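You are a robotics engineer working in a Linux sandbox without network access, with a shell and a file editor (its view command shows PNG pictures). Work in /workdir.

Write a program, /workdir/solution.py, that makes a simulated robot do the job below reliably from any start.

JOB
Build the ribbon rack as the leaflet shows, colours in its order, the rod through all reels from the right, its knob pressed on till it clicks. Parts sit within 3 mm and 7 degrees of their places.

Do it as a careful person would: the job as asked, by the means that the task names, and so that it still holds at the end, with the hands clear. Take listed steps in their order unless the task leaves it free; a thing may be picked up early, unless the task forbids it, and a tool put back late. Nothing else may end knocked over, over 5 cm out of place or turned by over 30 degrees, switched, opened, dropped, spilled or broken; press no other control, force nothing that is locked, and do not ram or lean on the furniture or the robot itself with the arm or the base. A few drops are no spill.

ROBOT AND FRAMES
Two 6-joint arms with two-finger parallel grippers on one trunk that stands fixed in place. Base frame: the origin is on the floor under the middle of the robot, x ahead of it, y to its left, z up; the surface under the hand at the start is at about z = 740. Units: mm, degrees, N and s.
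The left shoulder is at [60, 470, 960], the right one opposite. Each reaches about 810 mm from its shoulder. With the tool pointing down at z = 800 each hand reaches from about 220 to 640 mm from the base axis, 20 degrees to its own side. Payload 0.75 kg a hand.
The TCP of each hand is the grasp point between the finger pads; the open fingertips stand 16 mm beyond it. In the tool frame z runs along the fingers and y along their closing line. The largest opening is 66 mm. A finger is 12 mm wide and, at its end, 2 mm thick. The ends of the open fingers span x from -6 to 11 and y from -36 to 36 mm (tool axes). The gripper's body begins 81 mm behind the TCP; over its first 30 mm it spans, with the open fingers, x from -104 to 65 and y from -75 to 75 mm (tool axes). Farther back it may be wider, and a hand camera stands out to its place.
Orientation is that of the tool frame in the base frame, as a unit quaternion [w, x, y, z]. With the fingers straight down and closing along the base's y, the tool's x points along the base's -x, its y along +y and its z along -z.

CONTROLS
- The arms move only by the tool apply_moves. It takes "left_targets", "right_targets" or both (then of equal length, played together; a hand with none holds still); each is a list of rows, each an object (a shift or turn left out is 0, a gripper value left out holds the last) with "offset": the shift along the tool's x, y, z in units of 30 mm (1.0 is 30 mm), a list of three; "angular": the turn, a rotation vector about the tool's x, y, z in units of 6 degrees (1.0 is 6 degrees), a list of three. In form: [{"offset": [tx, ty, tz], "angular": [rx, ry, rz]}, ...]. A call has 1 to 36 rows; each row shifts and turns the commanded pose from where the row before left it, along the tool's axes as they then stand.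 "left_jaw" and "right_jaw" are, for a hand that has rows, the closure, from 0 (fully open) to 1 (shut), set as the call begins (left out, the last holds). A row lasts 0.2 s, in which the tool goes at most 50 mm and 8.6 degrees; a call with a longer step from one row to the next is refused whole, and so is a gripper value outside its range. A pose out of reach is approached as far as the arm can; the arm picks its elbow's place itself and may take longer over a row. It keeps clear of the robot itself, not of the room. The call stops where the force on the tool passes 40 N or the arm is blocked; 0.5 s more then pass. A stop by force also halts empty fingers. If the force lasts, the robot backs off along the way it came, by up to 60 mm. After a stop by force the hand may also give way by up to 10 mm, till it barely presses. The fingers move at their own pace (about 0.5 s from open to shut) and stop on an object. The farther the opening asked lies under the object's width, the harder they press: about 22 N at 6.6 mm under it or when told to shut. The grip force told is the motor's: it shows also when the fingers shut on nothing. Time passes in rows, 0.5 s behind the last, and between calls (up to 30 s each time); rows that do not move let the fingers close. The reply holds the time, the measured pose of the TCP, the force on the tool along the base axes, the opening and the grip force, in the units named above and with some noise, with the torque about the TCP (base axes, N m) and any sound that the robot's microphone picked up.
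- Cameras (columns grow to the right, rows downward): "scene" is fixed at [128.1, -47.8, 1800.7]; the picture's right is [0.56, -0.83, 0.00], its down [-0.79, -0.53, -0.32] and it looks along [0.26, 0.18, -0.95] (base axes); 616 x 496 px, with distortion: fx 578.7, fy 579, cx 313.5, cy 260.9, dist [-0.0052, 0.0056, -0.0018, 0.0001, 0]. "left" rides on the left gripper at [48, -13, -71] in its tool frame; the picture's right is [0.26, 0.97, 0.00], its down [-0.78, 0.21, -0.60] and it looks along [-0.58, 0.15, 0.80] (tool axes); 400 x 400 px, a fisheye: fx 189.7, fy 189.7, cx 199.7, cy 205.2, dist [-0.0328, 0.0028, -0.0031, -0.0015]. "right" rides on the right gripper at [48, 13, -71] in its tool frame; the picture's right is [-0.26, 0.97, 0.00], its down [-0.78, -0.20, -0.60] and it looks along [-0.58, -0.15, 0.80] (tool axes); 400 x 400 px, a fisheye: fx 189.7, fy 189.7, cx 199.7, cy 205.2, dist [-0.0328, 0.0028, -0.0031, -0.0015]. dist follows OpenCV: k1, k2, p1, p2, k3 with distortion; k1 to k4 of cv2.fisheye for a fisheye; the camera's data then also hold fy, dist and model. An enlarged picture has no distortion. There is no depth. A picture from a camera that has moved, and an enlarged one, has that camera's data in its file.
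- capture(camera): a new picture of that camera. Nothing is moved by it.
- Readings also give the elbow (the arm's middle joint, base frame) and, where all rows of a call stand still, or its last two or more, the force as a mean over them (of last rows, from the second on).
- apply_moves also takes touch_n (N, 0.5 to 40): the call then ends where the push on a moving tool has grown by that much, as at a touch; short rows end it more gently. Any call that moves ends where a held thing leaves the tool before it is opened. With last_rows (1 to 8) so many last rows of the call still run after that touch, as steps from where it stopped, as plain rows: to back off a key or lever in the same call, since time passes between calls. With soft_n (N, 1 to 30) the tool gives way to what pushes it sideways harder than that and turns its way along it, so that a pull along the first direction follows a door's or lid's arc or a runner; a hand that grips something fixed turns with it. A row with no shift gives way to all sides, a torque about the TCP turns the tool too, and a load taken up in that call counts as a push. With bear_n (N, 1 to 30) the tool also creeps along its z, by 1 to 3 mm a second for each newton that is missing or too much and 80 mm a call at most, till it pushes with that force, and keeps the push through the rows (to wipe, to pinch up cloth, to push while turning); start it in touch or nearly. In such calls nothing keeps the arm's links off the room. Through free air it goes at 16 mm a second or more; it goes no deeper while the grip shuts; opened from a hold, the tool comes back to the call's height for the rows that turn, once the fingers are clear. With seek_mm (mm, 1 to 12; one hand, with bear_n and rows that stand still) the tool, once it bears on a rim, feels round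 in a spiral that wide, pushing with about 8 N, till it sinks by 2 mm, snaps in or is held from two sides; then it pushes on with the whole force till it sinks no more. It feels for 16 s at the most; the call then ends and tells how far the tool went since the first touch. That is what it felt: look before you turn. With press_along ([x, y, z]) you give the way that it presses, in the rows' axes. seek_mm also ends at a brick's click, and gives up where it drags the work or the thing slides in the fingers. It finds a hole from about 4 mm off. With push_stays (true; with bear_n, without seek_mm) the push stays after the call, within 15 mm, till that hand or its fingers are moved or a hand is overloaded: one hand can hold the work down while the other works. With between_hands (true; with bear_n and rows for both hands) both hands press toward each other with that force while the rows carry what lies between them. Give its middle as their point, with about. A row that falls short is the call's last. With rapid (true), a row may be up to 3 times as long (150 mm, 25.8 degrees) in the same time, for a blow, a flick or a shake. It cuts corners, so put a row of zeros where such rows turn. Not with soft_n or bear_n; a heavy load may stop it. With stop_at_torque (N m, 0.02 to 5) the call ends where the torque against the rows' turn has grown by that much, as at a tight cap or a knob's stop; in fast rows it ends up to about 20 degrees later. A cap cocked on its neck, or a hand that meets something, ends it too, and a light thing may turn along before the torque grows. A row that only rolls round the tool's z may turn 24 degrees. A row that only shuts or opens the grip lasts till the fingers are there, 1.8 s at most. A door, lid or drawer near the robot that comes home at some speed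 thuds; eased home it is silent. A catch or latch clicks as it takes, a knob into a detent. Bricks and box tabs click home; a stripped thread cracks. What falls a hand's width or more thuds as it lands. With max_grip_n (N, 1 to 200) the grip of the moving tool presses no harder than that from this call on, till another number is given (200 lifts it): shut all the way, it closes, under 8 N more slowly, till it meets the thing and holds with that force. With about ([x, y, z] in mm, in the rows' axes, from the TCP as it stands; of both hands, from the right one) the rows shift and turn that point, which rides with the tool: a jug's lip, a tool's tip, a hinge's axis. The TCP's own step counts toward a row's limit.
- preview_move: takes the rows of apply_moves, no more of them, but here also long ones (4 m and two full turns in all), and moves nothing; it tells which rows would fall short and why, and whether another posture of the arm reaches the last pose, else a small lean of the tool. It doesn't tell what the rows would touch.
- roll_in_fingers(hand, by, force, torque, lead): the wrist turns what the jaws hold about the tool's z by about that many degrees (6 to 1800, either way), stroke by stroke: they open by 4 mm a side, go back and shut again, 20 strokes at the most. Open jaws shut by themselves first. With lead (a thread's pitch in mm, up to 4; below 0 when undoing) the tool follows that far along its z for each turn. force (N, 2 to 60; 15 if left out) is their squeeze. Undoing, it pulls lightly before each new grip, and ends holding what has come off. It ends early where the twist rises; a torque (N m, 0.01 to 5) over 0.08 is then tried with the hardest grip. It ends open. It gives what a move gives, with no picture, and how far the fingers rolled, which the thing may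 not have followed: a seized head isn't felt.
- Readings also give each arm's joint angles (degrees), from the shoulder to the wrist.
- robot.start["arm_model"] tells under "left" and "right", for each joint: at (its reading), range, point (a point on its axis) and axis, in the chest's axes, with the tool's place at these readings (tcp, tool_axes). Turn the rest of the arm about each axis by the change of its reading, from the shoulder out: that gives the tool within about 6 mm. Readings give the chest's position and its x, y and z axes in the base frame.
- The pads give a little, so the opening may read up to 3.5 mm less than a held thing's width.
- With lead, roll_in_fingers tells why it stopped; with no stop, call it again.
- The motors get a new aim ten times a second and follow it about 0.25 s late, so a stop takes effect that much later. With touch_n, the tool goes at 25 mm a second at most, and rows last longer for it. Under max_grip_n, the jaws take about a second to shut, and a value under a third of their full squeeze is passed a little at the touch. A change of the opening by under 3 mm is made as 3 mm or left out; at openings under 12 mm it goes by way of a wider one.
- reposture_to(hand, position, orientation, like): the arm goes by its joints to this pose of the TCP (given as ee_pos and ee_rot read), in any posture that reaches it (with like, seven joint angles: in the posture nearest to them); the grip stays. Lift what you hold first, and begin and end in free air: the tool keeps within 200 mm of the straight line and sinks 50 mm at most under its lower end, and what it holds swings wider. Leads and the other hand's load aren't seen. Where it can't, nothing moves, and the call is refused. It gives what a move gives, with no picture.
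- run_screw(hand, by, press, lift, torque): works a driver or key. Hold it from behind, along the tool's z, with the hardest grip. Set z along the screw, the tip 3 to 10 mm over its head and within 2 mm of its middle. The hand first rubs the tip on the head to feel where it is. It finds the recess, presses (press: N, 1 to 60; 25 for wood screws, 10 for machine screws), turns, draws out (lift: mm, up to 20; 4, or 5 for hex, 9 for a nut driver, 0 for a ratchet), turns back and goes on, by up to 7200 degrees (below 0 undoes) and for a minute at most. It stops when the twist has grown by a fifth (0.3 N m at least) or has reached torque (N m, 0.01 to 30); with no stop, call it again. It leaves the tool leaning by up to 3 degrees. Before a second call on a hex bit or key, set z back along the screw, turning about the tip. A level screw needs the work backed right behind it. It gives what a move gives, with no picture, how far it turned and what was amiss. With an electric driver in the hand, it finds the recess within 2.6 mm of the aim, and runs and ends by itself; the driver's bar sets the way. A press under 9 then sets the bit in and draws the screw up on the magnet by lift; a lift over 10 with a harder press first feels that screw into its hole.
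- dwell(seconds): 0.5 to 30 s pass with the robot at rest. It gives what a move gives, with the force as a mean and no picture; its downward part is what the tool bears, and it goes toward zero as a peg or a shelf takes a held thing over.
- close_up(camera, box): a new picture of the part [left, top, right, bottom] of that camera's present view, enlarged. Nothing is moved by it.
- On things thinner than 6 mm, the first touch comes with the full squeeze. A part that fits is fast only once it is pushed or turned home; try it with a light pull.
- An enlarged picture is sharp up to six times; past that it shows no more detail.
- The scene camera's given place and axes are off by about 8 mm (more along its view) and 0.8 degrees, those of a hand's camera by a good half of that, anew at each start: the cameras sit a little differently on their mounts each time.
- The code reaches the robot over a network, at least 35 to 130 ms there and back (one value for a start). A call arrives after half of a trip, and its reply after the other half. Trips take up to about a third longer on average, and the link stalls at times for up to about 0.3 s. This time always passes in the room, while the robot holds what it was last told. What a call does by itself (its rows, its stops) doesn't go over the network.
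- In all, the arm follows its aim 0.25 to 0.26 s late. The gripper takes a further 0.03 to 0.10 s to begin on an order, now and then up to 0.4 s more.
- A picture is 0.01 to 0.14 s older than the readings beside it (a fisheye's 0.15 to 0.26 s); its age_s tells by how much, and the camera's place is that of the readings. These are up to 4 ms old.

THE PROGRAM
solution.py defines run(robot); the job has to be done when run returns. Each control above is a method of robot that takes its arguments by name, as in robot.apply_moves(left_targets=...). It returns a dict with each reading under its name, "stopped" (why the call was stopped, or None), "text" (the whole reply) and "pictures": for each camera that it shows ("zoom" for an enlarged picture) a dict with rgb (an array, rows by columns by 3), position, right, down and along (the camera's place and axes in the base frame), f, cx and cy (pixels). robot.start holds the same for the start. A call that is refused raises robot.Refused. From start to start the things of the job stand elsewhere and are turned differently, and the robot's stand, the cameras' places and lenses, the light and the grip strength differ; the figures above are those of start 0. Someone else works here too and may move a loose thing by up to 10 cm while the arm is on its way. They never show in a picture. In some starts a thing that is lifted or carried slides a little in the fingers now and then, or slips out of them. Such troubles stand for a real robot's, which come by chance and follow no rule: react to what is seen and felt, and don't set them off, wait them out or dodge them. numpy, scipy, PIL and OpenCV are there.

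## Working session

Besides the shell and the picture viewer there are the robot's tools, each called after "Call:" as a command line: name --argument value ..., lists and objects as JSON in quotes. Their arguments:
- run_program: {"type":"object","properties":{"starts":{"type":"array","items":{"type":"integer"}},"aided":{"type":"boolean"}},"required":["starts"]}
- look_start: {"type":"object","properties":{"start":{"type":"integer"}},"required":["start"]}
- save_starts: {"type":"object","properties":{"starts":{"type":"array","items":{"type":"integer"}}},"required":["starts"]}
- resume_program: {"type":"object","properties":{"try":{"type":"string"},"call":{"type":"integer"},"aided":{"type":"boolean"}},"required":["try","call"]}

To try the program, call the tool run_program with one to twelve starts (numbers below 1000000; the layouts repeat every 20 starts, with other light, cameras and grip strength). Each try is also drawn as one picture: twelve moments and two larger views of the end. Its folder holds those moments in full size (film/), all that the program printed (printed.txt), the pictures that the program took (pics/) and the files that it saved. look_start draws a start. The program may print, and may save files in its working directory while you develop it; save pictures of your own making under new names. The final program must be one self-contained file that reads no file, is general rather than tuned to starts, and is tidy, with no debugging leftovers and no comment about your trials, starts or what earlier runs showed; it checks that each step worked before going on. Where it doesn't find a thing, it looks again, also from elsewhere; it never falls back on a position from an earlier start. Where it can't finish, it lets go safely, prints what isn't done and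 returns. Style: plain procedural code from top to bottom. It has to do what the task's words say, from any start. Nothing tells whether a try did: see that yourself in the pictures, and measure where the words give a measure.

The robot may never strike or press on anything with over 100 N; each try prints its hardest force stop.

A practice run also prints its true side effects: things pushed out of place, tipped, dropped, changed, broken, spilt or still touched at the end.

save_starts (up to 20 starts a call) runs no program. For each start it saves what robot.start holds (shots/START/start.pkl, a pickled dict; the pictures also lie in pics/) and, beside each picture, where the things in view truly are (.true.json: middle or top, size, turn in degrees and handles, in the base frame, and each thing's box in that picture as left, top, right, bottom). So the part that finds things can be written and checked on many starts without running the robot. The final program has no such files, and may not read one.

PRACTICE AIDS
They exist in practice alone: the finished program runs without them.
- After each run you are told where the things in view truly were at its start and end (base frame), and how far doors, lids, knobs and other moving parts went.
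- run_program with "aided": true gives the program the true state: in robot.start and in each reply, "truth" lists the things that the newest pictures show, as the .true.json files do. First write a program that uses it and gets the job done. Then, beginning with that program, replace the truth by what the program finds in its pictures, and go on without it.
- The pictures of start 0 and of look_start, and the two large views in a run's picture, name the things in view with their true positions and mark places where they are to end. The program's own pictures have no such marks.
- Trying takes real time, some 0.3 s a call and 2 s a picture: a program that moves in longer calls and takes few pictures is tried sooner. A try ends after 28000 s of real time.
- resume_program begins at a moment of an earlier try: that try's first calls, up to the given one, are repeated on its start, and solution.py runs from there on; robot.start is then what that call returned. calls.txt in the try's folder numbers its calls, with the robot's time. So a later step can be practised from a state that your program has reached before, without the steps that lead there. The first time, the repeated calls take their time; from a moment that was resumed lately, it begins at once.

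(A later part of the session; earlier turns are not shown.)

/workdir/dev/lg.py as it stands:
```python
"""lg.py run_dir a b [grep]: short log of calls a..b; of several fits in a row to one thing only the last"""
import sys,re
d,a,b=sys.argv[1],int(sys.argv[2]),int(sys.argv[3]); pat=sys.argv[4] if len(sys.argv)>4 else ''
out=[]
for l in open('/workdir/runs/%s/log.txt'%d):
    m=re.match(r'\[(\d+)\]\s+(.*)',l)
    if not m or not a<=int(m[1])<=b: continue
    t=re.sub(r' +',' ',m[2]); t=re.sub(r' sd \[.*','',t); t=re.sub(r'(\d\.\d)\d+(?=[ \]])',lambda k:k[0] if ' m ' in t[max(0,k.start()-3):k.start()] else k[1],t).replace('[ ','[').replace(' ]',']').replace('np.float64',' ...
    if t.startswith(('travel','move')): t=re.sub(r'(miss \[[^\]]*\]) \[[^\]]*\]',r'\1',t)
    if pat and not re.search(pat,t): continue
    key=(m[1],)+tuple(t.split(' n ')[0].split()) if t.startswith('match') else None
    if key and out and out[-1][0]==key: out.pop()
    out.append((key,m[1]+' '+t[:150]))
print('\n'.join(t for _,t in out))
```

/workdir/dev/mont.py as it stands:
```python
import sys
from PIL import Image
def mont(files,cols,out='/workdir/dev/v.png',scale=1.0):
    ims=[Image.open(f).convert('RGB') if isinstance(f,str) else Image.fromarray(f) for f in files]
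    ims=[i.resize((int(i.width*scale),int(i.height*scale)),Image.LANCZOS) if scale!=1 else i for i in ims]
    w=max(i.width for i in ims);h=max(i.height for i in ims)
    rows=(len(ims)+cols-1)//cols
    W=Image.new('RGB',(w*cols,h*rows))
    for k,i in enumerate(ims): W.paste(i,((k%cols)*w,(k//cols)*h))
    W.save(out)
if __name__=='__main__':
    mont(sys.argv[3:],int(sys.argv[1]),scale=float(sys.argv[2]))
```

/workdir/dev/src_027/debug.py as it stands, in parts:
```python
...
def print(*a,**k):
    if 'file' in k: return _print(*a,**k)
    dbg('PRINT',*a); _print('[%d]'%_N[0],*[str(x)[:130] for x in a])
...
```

```bash
cd /workdir/dev; cat src/debug.py; python3 lg.py 027_start42 388 404; echo ------; python3 lg.py 027_start49 686 730
```

```text
# ======== DEV ONLY
import pickle, time as _time
from PIL import Image as _Image
np.set_printoptions(precision=2,suppress=True,linewidth=200)
_LOG=open('log.txt','w'); _N=[0]; _CALLS=[]; _SHOT={}; _QUIET=[0]
def dbg(*a):
    print('[%d]'%_N[0],*a,file=_LOG,flush=True)
class _Wrap:
    def __init__(s,r): s._r=r; s.start=r.start; s.Refused=r.Refused
    def __getattr__(s,n):
        def f(**k):
            try: r=getattr(s._r,n)(**k)
            except s.Refused as e:
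                dbg('REFUSED',n,e); _CALLS.append((n,k,str(e))); raise
            _N[0]+=1
            _CALLS.append((n,k,{a:({c:{x:y for x,y in p.items() if x!='rgb'} for c,p in b.items()} if a=='pictures' else b) for a,b in r.items()}))
            if r.get('stopped'): dbg('STOPPED',r['stopped'])
            extra=[] if 'truth' in r and not 'heard' in r['text'] else [l[:200] for l in r['text'].split('\n') if 'click' in l or not l.startswith(('time','left','right','chest','stopped')) and 'of its own' not in l and l!='taken']
            if extra: dbg('TEXT',extra)
            return r
        return f
def _draw(w,camera,view,name,fit,shape=None):
    key=id(view)
    if key not in _SHOT:
        _SHOT.clear()
        _SHOT[key]=(view,'ov_%04d_%s.jpg'%(_N[0],camera[0]),cv2.resize(view['rgb'],None,fx=1.5,fy=1.5,interpolation=cv2.INTER_CUBIC),[])
    _,fn,im,names=_SHOT[key]
    shape=shape or (finger_shape(opening(w,name)) if name in SIDE else shape_of(name))
    col=[(0,255,0),(0,255,255),(255,255,0),(255,0,255)][len(names)%4]; names.append(name)
    pts=visible_edges(view,shape,fit['pose'],screens(w,camera,name))[0]
    for u in project(view,apply(fit['pose'],pts)) if len(pts) else []:
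        cv2.circle(im,(int(((u[0]+.5)*1.5-.5)*16),int(((u[1]+.5)*1.5-.5)*16)),11,col,-1,cv2.LINE_AA,4)
    cv2.putText(im,'%d %s %.2f'%(_N[0],name,fit['match']),(4,14*len(names)),0,.45,col,1,cv2.LINE_AA)
    _Image.fromarray(im).save(fn,quality=88)
_match=match
def match(w,camera,view,name,*a,**k):
    t=_time.time()
    fit=_match(w,camera,view,name,*a,**k)
    if fit is None: dbg('  match',camera,name,None)
    else:
        dbg('  match',camera,name,'n',fit['count'],'m %.2f odd %.1f'%(fit['match'],fit['odd']),'chg',fit['change']*[1,1,1,57.3,57.3,57.3],'sd',np.sqrt(np.diag(np.linalg.inv(np.linalg.inv(fit['spread'])+fit['info'])))*[1,1,1,57.3,57.3,57.3],'%.1fs'%(_time.time()-t))
        if not _QUIET[0]:
            _draw(w,camera,view,name,fit,*a[:1])
    return fit
_best_pose=best_pose; _observe=observe
def best_pose(*a,**k):
    _QUIET[0]=1
    try: return _best_pose(*a,**k)
    finally: _QUIET[0]=0
def observe(*a,**k):
    _QUIET[0]=0
    return _observe(*a,**k)
_likely=likely_poses
def likely_poses(*a):
    t=_time.time(); r=_likely(*a); dbg('  likely',len(a[4]),len(a[5]),[(round(float(s),2),T[:3,3].round().tolist(),round(yaw_of(T))) for s,T in sorted(r,key=lambda o:-o[0])[:3]],'%.1fs'%(_time.time()-t)); return r
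_find=find
def find(w,name,*a,**k):
    dbg('FIND',name); r=_find(w,name,*a,**k); T=where(w,name); dbg('FOUND',name,r[0],T[:3,3].round(1),'yaw %.1f'%yaw_of(T),'up',T[2,:3]); return r
_settle=settle
def settle(w,hand,goal,frame,limits,point=PINCH,*a,**k):
    n=_N[0]; o0=miss(w,hand,goal,point); R=frame[:3,:3].T
    ok=_settle(w,hand,goal,frame,limits,point,*a,**k); o=miss(w,hand,goal,point)
    dbg('  settle',hand,ok,_N[0]-n,'from',R@o0[0],R@np.degrees(o0[1]),'to',R@o[0],R@np.degrees(o[1]))
    return ok
_travel=travel
def travel(w,hand,goal,*a,**k):
    t=_time.time(); _travel(w,hand,goal,*a,**k); o=miss(w,hand,goal,PINCH)
    dbg('  travel',hand,'at',where(w,hand)[:3,3].round(1),'miss',o[0],np.degrees(o[1]),'room %.0f'%room_at(hand,goal),'w',opening(w,hand),'%.1fs'%(_time.time()-t))
_set_jaw=set_jaw
def set_jaw(w,hand,width):
    _set_jaw(w,hand,width); dbg('  jaw',hand,width,opening(w,hand),w['reply'][hand+'_grip_force'])
_DEG=np.array([1,1,1,57.3,57.3,57.3])
_see_work=see_work
def see_work(w,hand,*a,**k):
    _see_work(w,hand,*a,**k); n=held(w,hand); dbg('  WORK',n,six(inv(SEAT[n])@between(w,'base',n))*_DEG)
_check_seat=check_seat
def check_seat(w,hand,name,*a,**k):
    r=_check_seat(w,hand,name,*a,**k); dbg('  SEAT',name,six(r)*_DEG); return r
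_move=move
def move(w,hand,goals,*a,**k):
    _move(w,hand,goals,*a,**k); o=miss(w,hand,goals[-1],PINCH)
    dbg('  move',hand,'at',where(w,hand)[:3,3].round(1),'miss',o[0],np.degrees(o[1]),'F',w['reply'][hand+'_force'],'w',opening(w,hand))
_squeeze=squeeze
def squeeze(w,pushes,bias):
    r=_squeeze(w,pushes,bias); dbg('  press %.0f'%np.linalg.norm(pushes['left'][1]),r,'knob',(between(w,'base','knob')-SEAT['knob'])[:3,3],'rod',(between(w,'base','rod')-SEAT['rod'])[:3,3],w['reply']['left_mean force'],w['reply']['right_mean force']); return r
_centre_rod=centre_rod
def centre_rod(w):
    _centre_rod(w); dbg('  CENTRED',{n:round(float((between(w,'base',n)-SEAT[n])[0,3]),1) for n in list(SEAT)[:13]})
def save_world(w):
    pickle.dump({k:v for k,v in w.items() if k not in ('robot','reply')},open('w_%d.pkl'%_N[0],'wb'))
def load_world(robot):
    """resume: /workdir/dev/resume.txt lists run folders; the one whose saved time fits is taken"""
    import glob
    best=None
    for line in open('/workdir/dev/resume.txt').read().split('\n'):
        if line.strip():
            run,n=line.split(); w=pickle.load(open('/workdir/runs/%s/w_%s.pkl'%(run,n),'rb'))
            d=sum(np.linalg.norm(w['read'][h][:3,3]-robot.start[h+'_ee_pos']) for h in SIDE)
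            if best is None or d<best[0]: best=(d,w,int(n),run)
    d,w,n,run=best; _N[0]=n; w['robot']=robot; take_reply(w,robot.start); dbg('RESUMED',run,n,d)
    return w
_print=print
def print(*a,**k):
    if 'file' in k: return _print(*a,**k)
    dbg('PRINT',*a); _print('[%d]'%_N[0],*[str(x)[:130] for x in a])
def _stepwrap(d,f):
    def g(w,*a):
        dbg('STEP',d); w['todo']=d; save_world(w); return f(w,*a)
    return g
STEPS[:]=[(d,_stepwrap(d,globals()[f.__name__]),*a) for d,f,*a in STEPS]
_regroup=regroup
def regroup(w):
    dbg('REGROUP'); save_world(w); _regroup(w)
_easiest=easiest
def easiest(hand,name,T,grip,others):
    return _easiest(hand,name,T,grip,others)
_grasp=grasp
def grasp(w,hand,name,grip,limits=(1.5,1.2,1.5),twin=np.eye(4)):
    T=where(w,name)@twin@grip
    dbg('GRASP',hand,name,'ease %.1f'%ease(hand,T,span(name,grip)[1],standing(w,(name,))),'z',T[:3,2],'y',T[:3,1]); _grasp(w,hand,name,grip,limits,twin)
_plan_shift=plan_shift
def plan_shift(w,name,*a):
    t=_time.time(); r=_plan_shift(w,name,*a)
    if r is None: dbg('SHIFT none','%.1fs'%(_time.time()-t)); return r
    dbg('SHIFT',name,r[0],'to',r[3][:3,3],'up',r[3][2,:3],'tool z',(r[3]@r[1])[:3,2],'%.1fs'%(_time.time()-t)); return r
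_plan_drag=plan_drag
def plan_drag(w,name,*a):
    t=_time.time(); r=_plan_drag(w,name,*a); dbg('DRAG',name,r[0],r[1][:3,3],'tool z',r[1][:3,2],'way',r[2],'%.1fs'%(_time.time()-t)); return r
_choose_site=choose_site
def choose_site(w):
    r=_choose_site(w); T=where(w,'base'); dbg('SITE',(r[:2,3],yaw_of(r)),'now',T[:2,3],yaw_of(T)); return r
import os as _os, json as _json
_CFG=_json.load(open('/workdir/dev/inject.json')) if _os.path.exists('/workdir/dev/inject.json') else {}
_RNG=[None]; _DROPS={}; _INTRAVEL=[0]; _ROBOT=[None]
_travel2=travel
def travel(w,hand,goal,*a,**k):
    _INTRAVEL[0]=1
    try: return _travel2(w,hand,goal,*a,**k)
    finally: _INTRAVEL[0]=0
_follow=follow
def follow(w,hand,poses,width=None):
    n=held(w,hand)
    if _INTRAVEL[0] and n in SEAT and _DROPS.get(n,0)<_CFG.get('most',1) and _RNG[0].random()<_CFG.get(kind_of(n),0):
        _DROPS[n]=_DROPS.get(n,0)+1; k=int(_RNG[0].integers(1,min(len(poses),_CFG.get('rows',14))+1))
        dbg('INJECT',n,'row',k,'of',len(poses)); _print('[%d] INJECT'%_N[0],n)
        _follow(w,hand,poses[:k]); _follow(w,hand,poses[k-1:k+2],min(66,opening(w,hand)+20)); _set_jaw(w,hand,0); anchor(w,hand)
        raise Trouble('injected drop')
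    return _follow(w,hand,poses,width)
def _truth(kind=None):
    r=_ROBOT[0]
    return r.capture(camera='scene').get('truth') if 'truth' in r.start else None
_NAMES={'end':'rack end','divider':'rack divider','rod':'reel rod','knob':'rod knob','bar':'guide bar','base':'ribbon rack base'}
def _true_of(w,name,tr):
    key=_NAMES.get(kind_of(name)) or (RIBBONS[int(name[-1])]+' satin reel' if name in REELS else name)
    c=middle_of(w,name); ts=sorted((t for t in tr if key in t['name']),key=lambda t:np.linalg.norm(t['centre']-c))
    return (np.round(c-ts[0]['centre'],1),ts[0]['centre'],ts[0]['yaw'],ts[0]['tilt']) if ts else None
_find2=find
def find(w,name):
    again=name in w['value'] and name in SEAT
    try: return _find2(w,name)
    finally:
        if again and 'truth' in _ROBOT[0].start: dbg('  TRUE',name,_true_of(w,name,_ROBOT[0]._r_capture()))
def _judge(tr):
    b=[t for t in tr if t['name']=='ribbon rack base'][0]; B=inv(shift(*b['centre'][:2],TABLE)@turn(EZ,b['yaw']))
    P={n:[apply(B,t['centre']) for t in tr if k in t['name']] for n in SEAT for k in [_NAMES.get(kind_of(n)) or RIBBONS[int(n[-1])]+' satin']}
    out={}
    for n in SEAT:
        goal=apply(SEAT[n],body_of(n)['centre']); out[n]=min((p-goal for p in P[n]),key=np.linalg.norm,default=np.full(3,99.))
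    worst=max(out,key=lambda n:np.linalg.norm(out[n]))
    dbg('JUDGE',{n:v.round(1).tolist() for n,v in out.items()})
    _print('worst',worst,out[worst].round(1),'x:',' '.join('%.1f'%out[n][0] for n in SEAT))
_run=run
def run(robot):
    r=_Wrap(robot); _ROBOT[0]=r; r._r_capture=lambda: r.capture(camera='scene')['truth']
    dbg('CWD',_os.getcwd(),robot.start['left_ee_pos'])
    def _same(k):
        ts=_json.load(open('/workdir/shots/%d/pics/000_scene.true.json'%k))['things']
        return sum(t['name']==u['name'] and np.linalg.norm(np.subtract(t['centre'],u['centre']))<2 for t in ts for u in robot.start['truth'])>2
    if 'truth' not in robot.start or (_CFG.get('only') and not any(_same(k) for k in _CFG['only'])): _CFG.clear()
    _RNG[0]=np.random.default_rng([int(abs(x)*10) for x in robot.start['left_ee_pos']]+[int(robot.start['pictures']['scene']['rgb'].sum()),_CFG.get('seed',0)])
    try:
        _run(r)
        if 'truth' in robot.start: _judge(r._r_capture())
    except Exception:
        import traceback; dbg(traceback.format_exc()); _print('CRASH',traceback.format_exc()[-300:])
    finally:
        import resource; u=resource.getrusage(resource.RUSAGE_SELF)
        dbg('END'); _print('calls',_N[0],'cpu %.0f rss %.0f'%(u.ru_utime+u.ru_stime,u.ru_maxrss/1024)); pickle.dump(dict(start=robot.start,calls=_CALLS),open('calls.pkl','wb'))
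388 move right at [355.1 -145. 802.5] miss [-0.7 2.4 2.4] F [-2.1, -3.3, -1.6] w 22.7
389 match left base n 285 m 0.65 odd 0.2 chg [-0.0 -0.0 -0.0 -0.0 0.0 0.0]
390 move right at [365.9 -109.7 801.6] miss [-1.3 3.6 3.4] F [-2.2, -2.9, -1.6] w 22.7
391 match left base n 282 m 0.66 odd 0.1 chg [-0.1 0.0 0.0 -0.0 0.0 0.0]
392 match left base n 269 m 0.65 odd 0.2 chg [-0.1 0.0 0.0 -0.0 0.0 0.0]
392 match left end 0 n 243 m 0.66 odd 4.0 chg [0.7 0.2 -0.4 0.0 -4.4 -0.3]
392 match left rod n 22 m 0.65 odd 0.6 chg [0.1 -0.2 -0.2 -0.0 -0.0 0.1]
394 settle right True 2 from [-3.3 -0. -0.] [0. 0. 0.] to [0.4 0.0 -1.7] [-0.0 -0.0 -0.0]
395 match left base n 244 m 0.68 odd 0.3 chg [-0.0 -0.0 0.0 0.0 0.0 0.0]
395 match left end 0 n 240 m 0.66 odd 0.9 chg [0.1 0.2 -0.3 -0. -0.0 -0.0]
395 match left rod n 26 m 0.64 odd 2.9 chg [-0.1 -0.3 -0.4 -0.0 -0.3 0.1]
395 STEP pressing the knob on
396 GRASP left knob ease 23.0 z [0.1 -0.6 -0.7] y [0.9 0.1 0.]
397 travel left at [348.3 248.5 807.9] miss [1.1 0.5 -1.1] room 64 w 44.2 20.2s
398 match left knob n 99 m 0.65 odd 24.0 chg [-0.0 -12.8 25.0 -0.1 -0.0 0.4]
399 move left at [379.7 254.7 772.] miss [-3.6 0.0 -10.2] F [-13.0, 10.8, 28.4] w 42.2
400 match left knob n 106 m 0.64 odd 4.5 chg [0.2 0.1 0.9 -1.0 0.0 0.0]
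401 STOPPED stopped in row 2 (left hand): the force on the tool passed its limit at 45 N (the readings are from after the stop); the commanded pose is now
402 PRINT Trouble while pressing the knob on: stopped in row 2 (left hand): the force on the tool passed its limit at 45 N (the readings are from after th
402 REGROUP
404 move left at [378.1 253.9 821.8] miss [0.2 0.1 1.0] F [2.5, -0.2, -2.1] w 50.9
------
686 travel left at [215.8 530.7 1058.8] miss [-0.8 -0.6 1.2] room 76 w 65.6 4.5s
686 SHIFT bar right to [280. -280. 745.8] up [0. 0. 1.] tool z [0. 0.1 -0.9] 0.5s
686 GRASP right bar ease 23.0 z [-0.0 -0.1 -0.9] y [0.8 -0.4 0.]
687 travel right at [357. -404.6 808.7] miss [0.7 0.2 -0.1] room 65 w 25.5 5.3s
688 match right bar n 152 m 0.59 odd 19.2 chg [1.8 10.9 4.0 0.6 -0.2 1.1]
689 move right at [349.9 -398.5 764.5] miss [0.9 -0.6 -0.6] F [1.3, 0.5, 0.7] w 25.5
690 match right bar n 144 m 0.60 odd 29.1 chg [-1.1 0.6 1.9 1.1 0.4 0.1]
694 settle right True 4 from [-1.0 0.4 -1.3] [0.5 -0.2 -0.3] to [1.0 0.6 -0.2] [-0.1 -0.2 -0.1]
695 jaw right 0 11.0 28.0
696 move right at [348.6 -400.7 794.] miss [2.0 -0.0 0.2] F [0.1, 1.1, -2.9] w 11.0
697 travel right at [279.9 -207.8 788.5] miss [-0.0 -0.0 -3.5] room 39 w 11.0 9.6s
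698 match right bar n 103 m 0.72 odd 46.0 chg [-1.3 1.3 8.5 2.3 3.4 -1.8]
699 move right at [278.8 -206.3 763.2] miss [-0.1 -0.8 0.0] F [0.4, 0.7, 1.6] w 11.0
699 settle right True 0 from [-0.1 -0.8 0.0] [-0.0 0.0 -0.0] to [-0.1 -0.8 0.0] [-0.0 0.0 -0.0]
700 move right at [278.7 -206.4 758.2] miss [0.0 -0.7 -3.5] F [-3.1, -4.8, 15.9] w 11.0
701 jaw right 25 24.9 0.1
702 move right at [278.1 -208.2 802.2] miss [0.7 1.3 1.4] F [0.4, 0.1, -2.7] w 24.9
703 match right bar n 141 m 0.77 odd 11.4 chg [0.2 13.0 -0.2 -0.2 -0.0 -0.6]
704 GRASP right bar ease 22.2 z [0. 0.0 -1.] y [-1. 0.0 -0.]
705 travel right at [267.2 -277.8 803.5] miss [-0.2 0.2 0.9] room 51 w 24.9 1.4s
706 match right bar n 269 m 0.58 odd 10.1 chg [-0.9 0.8 0.1 -0.0 0.3 0.8]
707 move right at [269. -278.2 767.6] miss [-2.4 0.0 -8.0] F [-8.9, -7.9, 36.7] w 23.3
708 match right bar n 259 m 0.54 odd 7.8 chg [-0.5 -0.2 0.7 0. 0.2 0.5]
709 STOPPED stopped in row 2 (right hand): the force on the tool passed its limit at 45 N (the readings are from after the stop); the commanded pose is no
710 PRINT Trouble while laying the bar: stopped in row 2 (right hand): the force on the tool passed its limit at 45 N (the readings are from after the sto
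710 REGROUP
713 move right at [266. -278.4 816.4] miss [2.1 1.2 1.3] F [-0.5, 0.1, -2.2] w 34.8
713 STEP laying the bar
714 GRASP right bar ease 22.4 z [0. 0.0 -1.] y [-1. 0. -0.]
715 travel right at [267.3 -277.9 804.8] miss [-0.6 -0.5 -0.2] room 51 w 24.9 0.9s
716 match right bar n 269 m 0.49 odd 16.3 chg [-0.3 1.6 -0.0 -0.4 0.0 -0.8]
717 STOPPED stopped in row 7 (right hand): the force on the tool passed its limit at 43 N (the readings are from after the stop); the commanded pose is no
718 PRINT Trouble while laying the bar: stopped in row 7 (right hand): the force on the tool passed its limit at 43 N (the readings are from after the sto
718 REGROUP
721 move right at [265.7 -279.5 816.9] miss [1.0 1.4 0.9] F [-0.1, 0.4, -2.4] w 35.0
721 STEP laying the bar
722 GRASP right bar ease 22.3 z [0. 0.0 -1.] y [-1. 0.0 -0.]
723 travel right at [266.4 -278.4 804.6] miss [-0.5 -0.4 0.] room 50 w 24.9 1.4s
724 match right bar n 271 m 0.51 odd 9.1 chg [0.1 1.0 -0.1 -0.7 -0.0 -0.2]
725 move right at [265.8 -278.6 759.9] miss [-0.6 -0.0 -0.3] F [1.1, 0.7, 1.8] w 24.9
726 match right bar n 256 m 0.34 odd 5.0 chg [-0.0 0.4 -0.3 -0.6 0.0 0.2]
726 settle right True 0 from [0.0 0.9 0.3] [-0.3 -0.0 -0.2] to [0.0 0.9 0.3] [-0.3 -0.0 -0.2]
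727 jaw right 0 0.0 21.8
727 PRINT Trouble while laying the bar: the bar is not where it was
727 REGROUP
730 move right at [263.1 -280.8 807.6] miss [1.7 1.1 1.0] F [-0.6, -0.6, -3.0] w 9.9
730 FIND bar
```

```bash
cd /workdir/dev; python3 mont.py 3 0.55 ../runs/027_start42/ov_0398_l.jpg ../runs/027_start42/ov_0400_l.jpg ../runs/027_start49/ov_0698_r.jpg ../runs/027_start49/ov_0703_r.jpg ../runs/027_start49/ov_0706_r.jpg ../runs/027_start49/ov_0708_r.jpg; grep -n "knob" ../runs/027_start42/log.txt | head -20 | cut -c1-200; python3 lg.py 027_start42 404 412
```

```text
99:[22] FIND knob
104:[24]   match scene knob n 117 m 0.62 odd 0.5 chg [ 0.07  2.34 -0.4  -0.   -0.06 -0.06] sd [ 0.53  0.21  0.18 11.83  0.16  0.15] 3.3s
105:[24]   match scene knob n 117 m 0.62 odd 0.5 chg [ 0.07 -0.75  2.25 -0.    0.08 -0.02] sd [ 0.53  0.26  0.12 11.83  0.16  0.15] 0.8s
106:[24]   match scene knob n 93 m 0.60 odd 0.5 chg [-0.12  1.96  0.17  0.   -0.04  0.06] sd [ 0.53  0.15  0.24 11.83  0.16  0.16] 0.4s
107:[24]   match scene knob n 92 m 0.60 odd 0.5 chg [-0.12  0.03  1.98  0.   -0.06 -0.02] sd [ 0.53  0.26  0.13 11.83  0.16  0.15] 0.5s
108:[24]   match scene knob n 117 m 0.62 odd 0.5 chg [ 0.07  1.38 -1.94 -0.   -0.08 -0.  ] sd [ 0.53  0.27  0.06 11.83  0.16  0.15] 0.5s
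109:[24]   match scene knob n 116 m 0.62 odd 0.5 chg [ 0.07 -0.96 -2.17 -0.   -0.05  0.07] sd [ 0.53  0.13  0.25 11.83  0.15  0.16] 0.6s
110:[24]   match scene knob n 92 m 0.60 odd 0.5 chg [-0.13 -0.78 -1.82  0.    0.06  0.  ] sd [ 0.53  0.28  0.07 11.83  0.16  0.15] 0.5s
111:[24]   match scene knob n 117 m 0.62 odd 0.5 chg [ 0.07 -2.36 -0.3  -0.    0.04  0.08] sd [ 0.53  0.16  0.23 11.83  0.16  0.15] 0.6s
112:[24]   match scene knob n 117 m 0.62 odd 0.5 chg [ 0.07 -1.53 -2.76 -0.   -0.03 -0.08] sd [ 0.53  0.15  0.24 11.83  0.15  0.15] 0.5s
113:[24]   match scene knob n 93 m 0.60 odd 0.5 chg [-0.12 -1.94  0.41  0.    0.02 -0.07] sd [ 0.53  0.09  0.27 11.83  0.15  0.16] 0.4s
114:[24]   match scene knob n 117 m 0.62 odd 0.5 chg [ 0.07  2.41 -2.03 -0.    0.07 -0.05] sd [ 0.53  0.21  0.19 11.83  0.15  0.16] 0.5s
115:[24]   match scene knob n 116 m 0.62 odd 0.5 chg [ 0.06 -2.91  1.23 -0.   -0.08  0.02] sd [ 0.53  0.25  0.13 11.83  0.16  0.15] 0.8s
116:[24]   match scene knob n 117 m 0.61 odd 0.5 chg [ 0.06  1.55  1.81 -0.    0.03 -0.08] sd [ 0.53  0.07  0.27 11.83  0.15  0.16] 0.6s
117:[24]   match scene knob n 117 m 0.62 odd 0.5 chg [ 0.07  2.46  1.97 -0.    0.05  0.06] sd [ 0.53  0.22  0.17 11.83  0.16  0.15] 0.6s
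118:[24]   match scene knob n 93 m 0.60 odd 0.5 chg [-0.13 -3.86  0.46 -0.    0.05  0.05] sd [ 0.53  0.21  0.19 11.83  0.15  0.16] 0.5s
119:[24]   match scene knob n 92 m 0.60 odd 0.5 chg [-0.12 -2.78 -2.64  0.   -0.05 -0.04] sd [ 0.53  0.21  0.2  11.83  0.15  0.16] 0.4s
120:[24]   match scene knob n 93 m 0.60 odd 0.5 chg [-0.12  3.02 -2.37  0.    0.05 -0.04] sd [ 0.53  0.23  0.18 11.83  0.16  0.15] 0.5s
121:[24]   match scene knob n 93 m 0.60 odd 0.5 chg [-0.12 -0.66  3.79  0.   -0.02  0.07] sd [ 0.53  0.08  0.28 11.83  0.15  0.16] 0.4s
122:[24]   match scene knob n 117 m 0.62 odd 0.5 chg [ 0.07  2.42  3.62  0.   -0.08 -0.03] sd [ 0.53  0.27  0.09 11.83  0.16  0.15] 0.2s
404 move left at [378.1 253.9 821.8] miss [0.2 0.1 1.0] F [2.5, -0.2, -2.1] w 50.9
406 jaw right 42 41.6 0.0
407 move right at [367.4 -106. 852.2] miss [-0.3 1.1 1.2] F [-0.4, 0.3, -2.8] w 51.5
407 STEP pressing the knob on
408 travel right at [214.7 -530. 1059.7] miss [0.3 0.0 0.2] room 76 w 65.6 4.5s
409 GRASP left knob ease 23.0 z [0.6 0.1 -0.7] y [-0.1 0.9 0.]
411 travel left at [373.3 249. 807.1] miss [-0.7 0.3 -0.3] room 68 w 44.2 6.5s
412 match left knob n 117 m 0.55 odd 6.0 chg [-0.4 -1.7 -1.8 0.5 0.5 -0.0]
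```

View /workdir/dev/v.png

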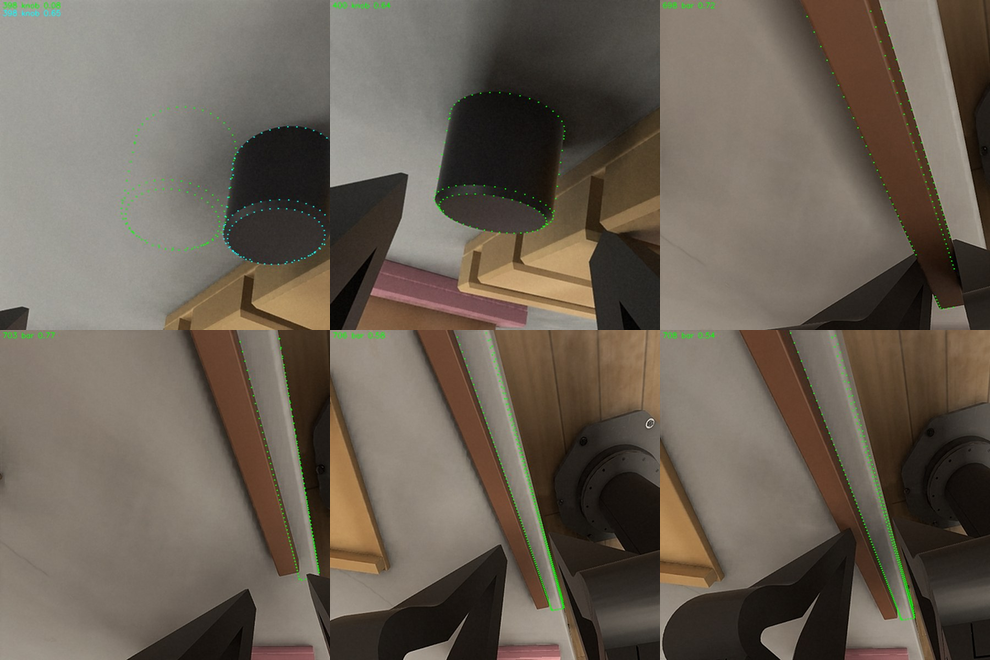

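```bash
cd /workdir/dev; cat > t_desc.py <<'E'
import glob,re,sys,numpy as np
rows=[]
for f in sorted(glob.glob('../runs/02[3-7]_start*/log.txt')):
    L=open(f).read().split('\n')
    for i,l in enumerate(L):
        if ' GRASP ' in l:
            name=' '.join(l.split()[3:5]).replace(' ease','')
            chg=None
            for m in L[i+1:i+14]:
                if ' GRASP ' in m or 'PRINT' in m: break
                if '  move ' in m:
                    g=re.search(r'miss \[(.*?)\].*F \[(.*?)\]',m)
                    rows.append((f.split('/')[2],m.split()[0],name,np.array(g[1].split(),float),np.array(g[2].split(','),float))); break
print(len(rows))
z=np.array([r[3][2] for r in rows]); print(np.percentile(z,[0,1,2,5,50,95,100]))
for r in sorted(rows,key=lambda r:r[3][2])[:14]: print(r)
print()
for r in sorted(rows,key=lambda r:-np.linalg.norm(r[4]))[:10]: print(r)
E
python3 t_desc.py; python3 lg.py 027_start49 60 76; python3 lg.py 027_start53 38 50
```

```text
510
[-10.25    -2.4183  -2.1146  -1.771   -0.36     0.99     4.5   ]
('027_start42', '[399]', 'knob', array([ -3.65,   0.05, -10.25]), array([-13. ,  10.8,  28.4]))
('027_start49', '[707]', 'bar', array([-2.48,  0.05, -8.09]), array([-8.9, -7.9, 36.7]))
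('027_start58', '[40]', 'base', array([-0.99,  0.69, -4.56]), array([-3.9,  4. ,  3. ]))
('027_start49', '[297]', 'divider 1', array([-0.39,  1.55, -3.34]), array([-0.4, -0.1,  1.7]))
('027_start49', '[338]', 'divider 2', array([-0.58,  1.45, -2.63]), array([-2.9,  2.8,  1.8]))
('027_start44', '[62]', 'base', array([-0.26, -0.18, -2.43]), array([-3. ,  2.3,  2.4]))
('027_start44', '[77]', 'end 1', array([-1.61, -1.  , -2.3 ]), array([ 0.6, -0.1,  1.4]))
('026_start37', '[139]', 'divider 1', array([-0.99, -0.14, -2.22]), array([0.7, 0.3, 1.4]))
('027_start53', '[254]', 'divider 2', array([ 0.4 , -0.47, -2.19]), array([-0.3,  0.2,  1.6]))
('023_start16', '[39]', 'base', array([ 0.59,  0.58, -2.14]), array([-1.4, -1.4,  7.2]))
('023_start6', '[61]', 'base', array([-1.08,  0.2 , -2.12]), array([-0.3,  2.1,  5.1]))
('027_start40', '[549]', 'bar', array([ 1.33, -0.96, -2.09]), array([0.5, 0. , 1. ]))
('026_start22', '[415]', 'divider 3', array([ 0.39,  0.79, -2.06]), array([-1.5,  4.2,  0.9]))
('027_start45', '[401]', 'knob', array([-1.48,  0.85, -2.05]), array([-1. ,  1.5,  1.6]))

('027_start49', '[707]', 'bar', array([-2.48,  0.05, -8.09]), array([-8.9, -7.9, 36.7]))
('027_start42', '[399]', 'knob', array([ -3.65,   0.05, -10.25]), array([-13. ,  10.8,  28.4]))
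('026_start24', '[66]', 'base', array([-0.51, -0.25, -1.04]), array([ 2.3, -1.2,  9.8]))
('023_start15', '[38]', 'base', array([ 0.4 , -0.61, -1.5 ]), array([-4.6,  5. ,  6. ]))
('026_start25', '[38]', 'base', array([-0.31,  0.92, -1.5 ]), array([-1. , -1.6,  7.7]))
('026_start31', '[98]', 'base', array([ 0.68, -0.73, -1.54]), array([-0.3, -0.4,  7.6]))
('023_start11', '[94]', 'base', array([ 1.56, -0.79, -1.43]), array([-1. ,  2.2,  7.2]))
('023_start16', '[39]', 'base', array([ 0.59,  0.58, -2.14]), array([-1.4, -1.4,  7.2]))
('023_start17', '[39]', 'base', array([-0.48, -1.96, -1.52]), array([-4.8,  4.2,  3.6]))
('023_start11', '[82]', 'base', array([ 1.3 , -0.23, -1.1 ]), array([-0.6, -0.2,  7.2]))
60 match left base n 722 m 0.72 odd 0.9 chg [-0.5 -0.1 -0.0 -0.2 -0.0 -0.0]
61 move left at [380.6 -24.3 776.3] miss [0.3 -0.3 -1.5] F [0.5, -0.4, 0.7] w 58.1
62 match left base n 632 m 0.17 odd 6.0 chg [-0.8 0.4 -1.1 0.0 0.2 -0.1]
70 settle left False 8 from [0.1 -0.4 1.5] [0.1 -0.1 0.1] to [-0.4 0.5 1.3] [-0.1 0.3 0.4]
71 jaw left 0 5.7 27.6
71 PRINT Trouble while laying the base: the base is not where it was
71 REGROUP
73 move left at [371.6 -24.4 825.1] miss [0.1 -0.8 0.8] F [-0.2, -1.7, -1.8] w 15.8
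74 FIND base
75 travel left at [214.1 530.9 1058.9] miss [0.8 -0.8 1.1] room 76 w 65.6 5.8s
76 match scene stand n 553 m 0.52 odd 0.2 chg [-0.0 0.0 0.0 0.0 -0. 0.]
76 match scene rest n 306 m 0.62 odd 0.4 chg [-0.1 -0. 0.0 0.0 -0.0 -0.0]
76 likely 65 22472 [(0.67, [340.0, -80.0, 740.0], -97), (0.66, [335.0, -80.0, 740.0], -97), (0.65, [340.0, -75.0, 740.0], -102)] 4.0s
38 move left at [386.8 123. 776.3] miss [0.7 0.7 -1.5] F [-0.5, -0.3, 2.5] w 57.8
39 match left base n 674 m 0.22 odd 5.2 chg [-1.0 -0.5 -0.2 0.0 -0.0 -0.3]
46 settle left True 7 from [-0.3 1.0 1.6] [-0.2 0.2 -0.1] to [-1.4 0.7 0.9] [-0.3 0.5 -0.7]
47 jaw left 0 0.0 21.1
47 PRINT Trouble while laying the base: the base is not where it was
47 REGROUP
49 move left at [383.2 125.4 823.6] miss [0.6 -0.8 1.9] F [-0.8, 0.0, -3.2] w 9.9
50 FIND base
```

```bash
cd /workdir/dev; cat > t_desc2.py <<'E'
import glob,re,sys,numpy as np
rows=[]
for f in sorted(glob.glob('../runs/02[3-7]_start*/log.txt')):
    L=open(f).read().split('\n')
    for i,l in enumerate(L):
        if ' GRASP ' in l:
            name=re.search(r'GRASP \w+ (.*) ease',l)[1]
            st=0; first=None
            for m in L[i+1:i+24]:
                if ' GRASP ' in m or 'PRINT' in m or 'settle' in m: break
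                if '  move ' in m: st=1
                if re.search(r'match \w+ %s '%name,m):
                    g=re.search(r' n (\d+) m ([\d.]+) odd ([\d.]+) chg \[(.*?)\]',m)
                    v=(float(g[2]),float(g[3]),int(g[1]),np.linalg.norm(np.array(g[4].split(),float)[:3]).round(1)) if g else (0,0,0,0)
                    if st: rows.append((f.split('/')[2],m.split()[0],name,v,first)); break
                    first=v
print(len(rows))
for r in sorted(rows,key=lambda r:r[3][0]-0.002*r[3][1])[:22]: print(r)
print()
for r in sorted(rows,key=lambda r:-r[4][3])[:12]: print(r)
E
python3 t_desc2.py | sed 's/np.float64//g'
```

```text
510
('026_start38', '[71]', 'base', (0.12, 11.8, 605, (2.2)), (0.35, 17.1, 683, (3.9)))
('027_start49', '[62]', 'base', (0.17, 6.0, 632, (1.5)), (0.72, 0.9, 722, (0.6)))
('027_start53', '[39]', 'base', (0.22, 5.2, 674, (1.2)), (0.44, 16.1, 777, (5.0)))
('026_start22', '[245]', 'divider 3', (0.24, 10.0, 128, (2.5)), (0.45, 37.7, 131, (6.4)))
('026_start27', '[157]', 'divider 0', (0.31, 5.5, 170, (1.6)), (0.35, 19.3, 147, (2.3)))
('027_start49', '[726]', 'bar', (0.34, 5.0, 256, (0.6)), (0.51, 9.1, 271, (1.1)))
('026_start27', '[139]', 'divider 0', (0.37, 4.4, 110, (1.4)), (0.64, 59.8, 100, (8.1)))
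('026_start22', '[416]', 'divider 3', (0.39, 8.7, 107, (1.0)), (0.46, 7.9, 51, (0.7)))
('027_start40', '[456]', 'rod', (0.41, 15.8, 42, (1.4)), (0.49, 7.5, 42, (2.4)))
('023_start6', '[343]', 'rod', (0.42, 8.1, 58, (1.9)), (0.49, 14.5, 59, (4.5)))
('027_start45', '[451]', 'rod', (0.44, 9.3, 48, (1.9)), (0.48, 11.5, 43, (3.7)))
('027_start42', '[444]', 'rod', (0.46, 16.2, 44, (2.1)), (0.47, 4.3, 44, (2.7)))
('027_start41', '[362]', 'bar', (0.54, 46.1, 243, (0.2)), (0.65, 81.1, 244, (0.7)))
('026_start20', '[605]', 'rod', (0.47, 8.3, 192, (1.8)), (0.52, 8.7, 213, (2.4)))
('023_start17', '[394]', 'rod', (0.51, 27.6, 58, (2.4)), (0.53, 11.6, 60, (4.9)))
('023_start19', '[64]', 'end 1', (0.47, 5.4, 261, (0.4)), (0.46, 2.2, 273, (0.3)))
('027_start42', '[360]', 'rod', (0.47, 3.1, 185, (0.5)), (0.57, 3.6, 197, (0.5)))
('023_start19', '[87]', 'end 0', (0.47, 2.3, 271, (0.5)), (0.48, 2.4, 268, (0.5)))
('023_start18', '[72]', 'base', (0.48, 6.6, 710, (1.2)), (0.61, 17.6, 799, (1.2)))
('026_start31', '[112]', 'end 1', (0.49, 7.2, 245, (0.7)), (0.46, 4.7, 218, (0.7)))
('023_start18', '[375]', 'rod', (0.53, 24.1, 59, (1.9)), (0.54, 6.1, 59, (3.6)))
('026_start38', '[493]', 'knob', (0.49, 4.1, 105, (1.2)), (0.48, 6.3, 118, (2.5)))

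('027_start42', '[400]', 'knob', (0.64, 4.5, 106, (1.0)), (0.65, 24.0, 99, (28.1)))
('027_start49', '[690]', 'bar', (0.6, 29.1, 144, (2.4)), (0.59, 19.2, 152, (11.8)))
('023_start1', '[404]', 'bar', (0.74, 6.7, 193, (2.2)), (0.64, 9.6, 220, (10.3)))
('026_start31', '[67]', 'knob', (0.69, 7.5, 110, (1.7)), (0.68, 29.3, 112, (8.6)))
('023_start15', '[39]', 'base', (0.59, 23.4, 667, (3.0)), (0.7, 56.1, 765, (8.1)))
('026_start27', '[139]', 'divider 0', (0.37, 4.4, 110, (1.4)), (0.64, 59.8, 100, (8.1)))
('027_start58', '[41]', 'base', (0.6, 49.4, 708, (4.6)), (0.69, 19.7, 785, (6.7)))
('026_start22', '[245]', 'divider 3', (0.24, 10.0, 128, (2.5)), (0.45, 37.7, 131, (6.4)))
('023_start18', '[440]', 'knob', (0.6, 3.9, 107, (1.2)), (0.63, 15.8, 119, (5.6)))
('026_start31', '[82]', 'bar', (0.67, 13.7, 264, (2.4)), (0.73, 20.3, 269, (5.3)))
('023_start16', '[40]', 'base', (0.64, 10.5, 667, (1.9)), (0.66, 26.7, 766, (5.2)))
('026_start23', '[89]', 'base', (0.63, 5.6, 649, (1.7)), (0.72, 15.1, 743, (5.2)))
```

```bash
cd /workdir/dev; for s in 40 41 42 44 45 49 53 56 58; do echo "== $s"; grep -E "SEAT bar|JUDGE|CENTRED|WORK bar" ../runs/027_start$s/log.txt | tail -4 | sed -E "s/'end 0'.*'reel 0'/reel0/" | cut -c1-260; done
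```

```text
== 40
[568]   WORK bar [  1.24   0.51   1.84  -1.01  -2.65 179.84]
[569]   WORK bar [  1.17   0.47   0.37   0.    -3.39 179.92]
[576]   SEAT bar [  1.39   0.47  -0.68  -0.42  -2.22 179.86]
[579] JUDGE {reel0: [2.2, -1.2, 0.2], 'reel 1': [0.7, -0.6, 0.2], 'reel 2': [1.2, -0.6, 0.2], 'reel 3': [-0.4, 0.0, 0.2], 'reel 4': [-0.8, -0.1, 0.2], 'rod': [-0.1, -0.6, -0.5], 'knob': [-0.2, -1.1, -0.5], 'bar': [2.4, -1.2, 0.0]}
== 41
[376]   WORK bar [   1.29   -0.      2.41   -0.25   -1.11 -179.99]
[377]   WORK bar [   1.1     0.11    1.54   -0.18   -0.34 -179.89]
[383]   SEAT bar [  0.7    0.76  -0.5    0.02  -1.84 179.84]
[386] JUDGE {reel0: [1.5, 0.6, 0.2], 'reel 1': [0.1, 0.8, 0.2], 'reel 2': [-0.1, 0.2, 0.2], 'reel 3': [-0.3, -0.4, 0.2], 'reel 4': [-1.7, -0.3, 0.2], 'rod': [-0.2, -0.6, -0.5], 'knob': [-0.2, 1.4, -0.5], 'bar': [0.6, 0.4, 0.0]}
== 42
[504]   WORK bar [  0.62   0.5    3.08  -2.12  -0.6  179.55]
[505]   WORK bar [  0.97   0.5    1.71  -0.47  -0.46 179.77]
[509]   SEAT bar [  0.55   0.53  -0.07  -0.29  -2.17 179.64]
[512] JUDGE {reel0: [0.5, 1.5, 0.2], 'reel 1': [0.8, 1.1, 0.2], 'reel 2': [0.1, 0.4, 0.2], 'reel 3': [0.2, 1.0, 0.2], 'reel 4': [-0.5, 0.4, 0.2], 'rod': [0.7, 1.0, -0.5], 'knob': [0.2, 2.3, -0.5], 'bar': [0.9, -0.0, -0.0]}
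== 44
[565]   WORK bar [  0.78  -0.09   1.13  -0.77   0.43 179.58]
[566]   WORK bar [  0.37   0.     0.42  -0.26  -0.06 179.76]
[569]   SEAT bar [  0.38   0.42  -0.41   0.    -2.08 179.74]
[572] JUDGE {reel0: [1.2, 0.6, 0.2], 'reel 1': [-0.2, -0.3, 0.2], 'reel 2': [-0.8, 0.0, 0.2], 'reel 3': [-1.2, -0.7, 0.2], 'reel 4': [-0.8, -0.2, 0.2], 'rod': [0.1, -0.6, -0.5], 'knob': [-0.0, 0.6, -0.5], 'bar': [0.6, -0.4, 0.0]}
== 45
[541]   WORK bar [   1.54   -0.04    1.05    0.55   -0.32 -179.81]
[542]   WORK bar [  1.19   0.17   1.23  -0.17  -0.23 179.92]
[546]   SEAT bar [  1.13   0.87   0.05  -0.17  -2.39 179.75]
[549] JUDGE {reel0: [1.4, -0.3, 0.2], 'reel 1': [0.5, -0.6, 0.2], 'reel 2': [-0.7, 0.2, 0.2], 'reel 3': [0.4, 0.5, 0.2], 'reel 4': [-0.8, 1.2, 0.2], 'rod': [-1.0, 0.4, -0.5], 'knob': [-1.4, -0.7, -0.5], 'bar': [2.2, 0.5, 0.0]}
== 49
[781]   WORK bar [  -0.76    0.16    1.27   -0.46   -1.49 -179.82]
[782]   WORK bar [ -0.59   0.21   0.99   0.19  -0.12 180.01]
[785]   SEAT bar [ -0.07   0.98  -0.17  -0.27  -2.6  179.81]
[788] JUDGE {reel0: [1.9, -0.3, 0.2], 'reel 1': [0.7, -0.0, 0.2], 'reel 2': [0.5, 0.4, 0.2], 'reel 3': [-0.7, 0.7, 0.2], 'reel 4': [-0.6, 0.1, 0.2], 'rod': [0.4, -0.3, -0.5], 'knob': [0.2, -0.7, -0.5], 'bar': [0.7, 0.2, -0.0]}
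== 53
[517]   WORK bar [  1.15   0.4    1.22   0.44   0.62 179.64]
[518]   WORK bar [  0.02   0.57   0.57  -0.12   0.19 179.65]
[521]   SEAT bar [ -0.     0.9    0.05  -0.28  -2.36 179.59]
[524] JUDGE {reel0: [2.0, 0.0, 0.2], 'reel 1': [0.0, 1.0, 0.2], 'reel 2': [-1.0, 1.0, 0.2], 'reel 3': [-1.0, 1.0, 0.2], 'reel 4': [-1.0, 1.0, 0.2], 'rod': [-0.3, 1.0, -0.5], 'knob': [-0.7, 0.0, -0.5], 'bar': [1.0, 0.0, 0.0]}
== 56
[530]   WORK bar [  1.91   0.33   3.16  -0.83   0.9  179.73]
[531]   WORK bar [  1.75   0.38   2.34   0.     0.19 179.73]
[537]   SEAT bar [  0.68   0.79  -0.71   0.08  -1.94 179.71]
[540] JUDGE {reel0: [1.8, -1.2, 0.2], 'reel 1': [-1.1, -1.3, 0.2], 'reel 2': [-0.9, -1.0, 0.2], 'reel 3': [-0.8, -0.8, 0.2], 'reel 4': [-0.7, -0.5, 0.2], 'rod': [-0.3, -0.8, -0.5], 'knob': [-0.2, -0.9, -0.5], 'bar': [0.5, -1.1, 0.0]}
== 58
[396]   WORK bar [ -0.05  -0.05   1.81  -0.32   0.91 179.91]
[397]   WORK bar [  0.01   0.01   1.24   0.09  -0.49 179.99]
[400]   SEAT bar [ -0.25   0.97  -1.14  -0.37  -2.47 179.85]
[403] JUDGE {reel0: [1.3, 0.8, 0.2], 'reel 1': [-0.6, 0.4, 0.2], 'reel 2': [-1.5, -0.1, 0.2], 'reel 3': [-1.5, 0.6, 0.2], 'reel 4': [-1.4, 0.2, 0.2], 'rod': [0.2, 0.1, -0.5], 'knob': [-0.4, 0.0, -0.5], 'bar': [-0.3, -0.1, 0.0]}
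```

```bash
cd /workdir/dev; for f in ../runs/02[67]_start*/log.txt; do echo -n "$(echo $f | cut -d/ -f3) "; awk '/FOUND stand/{p=1;next} /FIND cradle/{exit} p&&/match/{printf "%s %s:%s/%s  ", $3,$5,$7,$9}' $f; echo; done; grep -n "rod" ../runs/027_start4[0-5]/log.txt | grep "match scene rod" | head -8 | cut -c1-200; cat smoke.py; cat lib.py | head -60
```

```text
026_start20 scene 0:289/0.58  scene 0:281/0.42  scene 1:290/0.55  scene 1:283/0.39  
026_start22 scene 0:288/0.61  scene 0:281/0.43  scene 1:290/0.60  scene 1:283/0.47  
026_start23 scene 0:278/0.65  scene 0:278/0.42  scene 1:259/0.63  scene 1:266/0.40  
026_start24 scene 0:295/0.54  scene 0:286/0.37  scene 1:295/0.61  scene 1:287/0.40  
026_start25 scene 0:287/0.63  scene 0:280/0.45  scene 1:288/0.65  scene 1:282/0.49  
026_start26 scene 0:289/0.64  scene 0:282/0.47  scene 1:302/0.61  scene 1:300/0.53  
026_start27 scene 0:296/0.63  scene 0:287/0.43  scene 1:296/0.64  scene 1:287/0.44  
026_start29 scene 0:289/0.65  scene 0:280/0.46  scene 1:288/0.66  scene 1:281/0.46  
026_start31 scene 0:291/0.64  scene 0:284/0.46  scene 1:295/0.59  scene 1:289/0.52  
026_start36 scene 0:289/0.60  scene 0:281/0.41  scene 1:290/0.62  scene 1:282/0.43  
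026_start37 scene 0:290/0.63  scene 0:284/0.48  scene 1:289/0.69  scene 1:284/0.54  
026_start38 scene 0:246/0.68  scene 0:257/0.43  scene 1:274/0.72  scene 1:276/0.46  
027_start40 scene 0:289/0.65  scene 0:280/0.44  scene 1:289/0.66  scene 1:280/0.45  
027_start41 scene 0:291/0.62  scene 0:284/0.45  scene 1:293/0.66  scene 1:289/0.56  
027_start42 scene 0:291/0.61  scene 0:284/0.43  scene 1:290/0.62  scene 1:283/0.42  
027_start43 scene 0:288/0.65  scene 0:282/0.49  scene 1:289/0.69  scene 1:283/0.57  
027_start44 scene 0:296/0.61  scene 0:287/0.43  scene 1:295/0.67  scene 1:287/0.46  
027_start45 scene 0:290/0.63  scene 0:283/0.45  scene 1:292/0.64  scene 1:286/0.53  
027_start47 right 0:75/0.66  right 0:80/0.66  right 1:289/0.50  right 1:281/0.37  
027_start49 scene 0:276/0.68  scene 0:278/0.45  scene 1:276/0.68  scene 1:277/0.46  
027_start53 scene 0:283/0.64  scene 0:279/0.44  scene 1:283/0.62  scene 1:282/0.46  
027_start56 scene 0:287/0.61  scene 0:279/0.42  scene 1:288/0.63  scene 1:280/0.43  
027_start58 scene 0:290/0.62  scene 0:281/0.45  scene 1:292/0.64  scene 1:286/0.55  
027_start71 scene 0:292/0.65  scene 0:284/0.43  scene 1:291/0.64  scene 1:284/0.46  
../runs/027_start40/log.txt:80:[19]   match scene rod n 219 m 0.73 odd 0.9 chg [-0.25 -0.04  0.02  0.   -0.1  -0.02] sd [0.19 0.08 0.56 0.15 0.22 0.04] 4.6s
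../runs/027_start41/log.txt:80:[19]   match scene rod n 219 m 0.73 odd 0.6 chg [-0.48 -0.2  -0.09 -0.   -0.07 -0.07] sd [0.34 0.23 0.6  0.16 0.18 0.07] 3.4s
../runs/027_start42/log.txt:80:[19]   match scene rod n 220 m 0.72 odd 0.7 chg [-0.29  0.18  0.    0.   -0.03  0.06] sd [0.12 0.09 0.58 0.16 0.24 0.05] 3.3s
../runs/027_start43/log.txt:80:[19]   match scene rod n 220 m 0.73 odd 0.7 chg [-0.48 -0.2   0.05 -0.   -0.17 -0.08] sd [0.25 0.18 0.58 0.15 0.2  0.07] 4.2s
../runs/027_start44/log.txt:98:[21]   match scene rod n 219 m 0.70 odd 0.4 chg [-0.03  0.08  0.06  0.   -0.01  0.03] sd [0.12 0.15 0.69 0.17 0.24 0.07] 3.5s
../runs/027_start45/log.txt:80:[19]   match scene rod n 220 m 0.73 odd 0.9 chg [-0.41  0.04  0.14 -0.   -0.17  0.01] sd [0.24 0.15 0.62 0.17 0.2  0.06] 4.4s
../runs/027_start45/log.txt:652:[352]   match scene rod n 202 m 0.75 odd 0.8 chg [-0.32  1.4  -2.39 -0.   -1.12  0.28] sd [0.93 0.53 2.57 7.   0.65 0.14] 2.1s
../runs/027_start45/log.txt:653:[352]   match scene rod n 215 m 0.58 odd 0.9 chg [16.7   3.28 -1.91  0.06 -0.24  1.47] sd [1.88 1.15 5.67 1.01 0.68 0.15] 0.4s
import pickle,runpy,os
os.makedirs('/tmp/sm',exist_ok=True); os.chdir('/tmp/sm')
class R:
    class Refused(Exception): pass
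    start=pickle.load(open('/workdir/shots/0/start.pkl','rb'))
    def reposture_to(s,**k): return s.start
    def apply_moves(s,**k): return s.start
    def close_up(s,**k): print('smoke ok',flush=True); os._exit(0)
runpy.run_path('/workdir/solution.py')['run'](R())
import pickle,sys,numpy as np
np.set_printoptions(precision=2,suppress=True,linewidth=200)
def lib(*mods):
    g={}
    for m in mods: exec(compile(open('/workdir/dev/src/%s.py'%m).read(),m+'.py','exec'),g)
    return g
```

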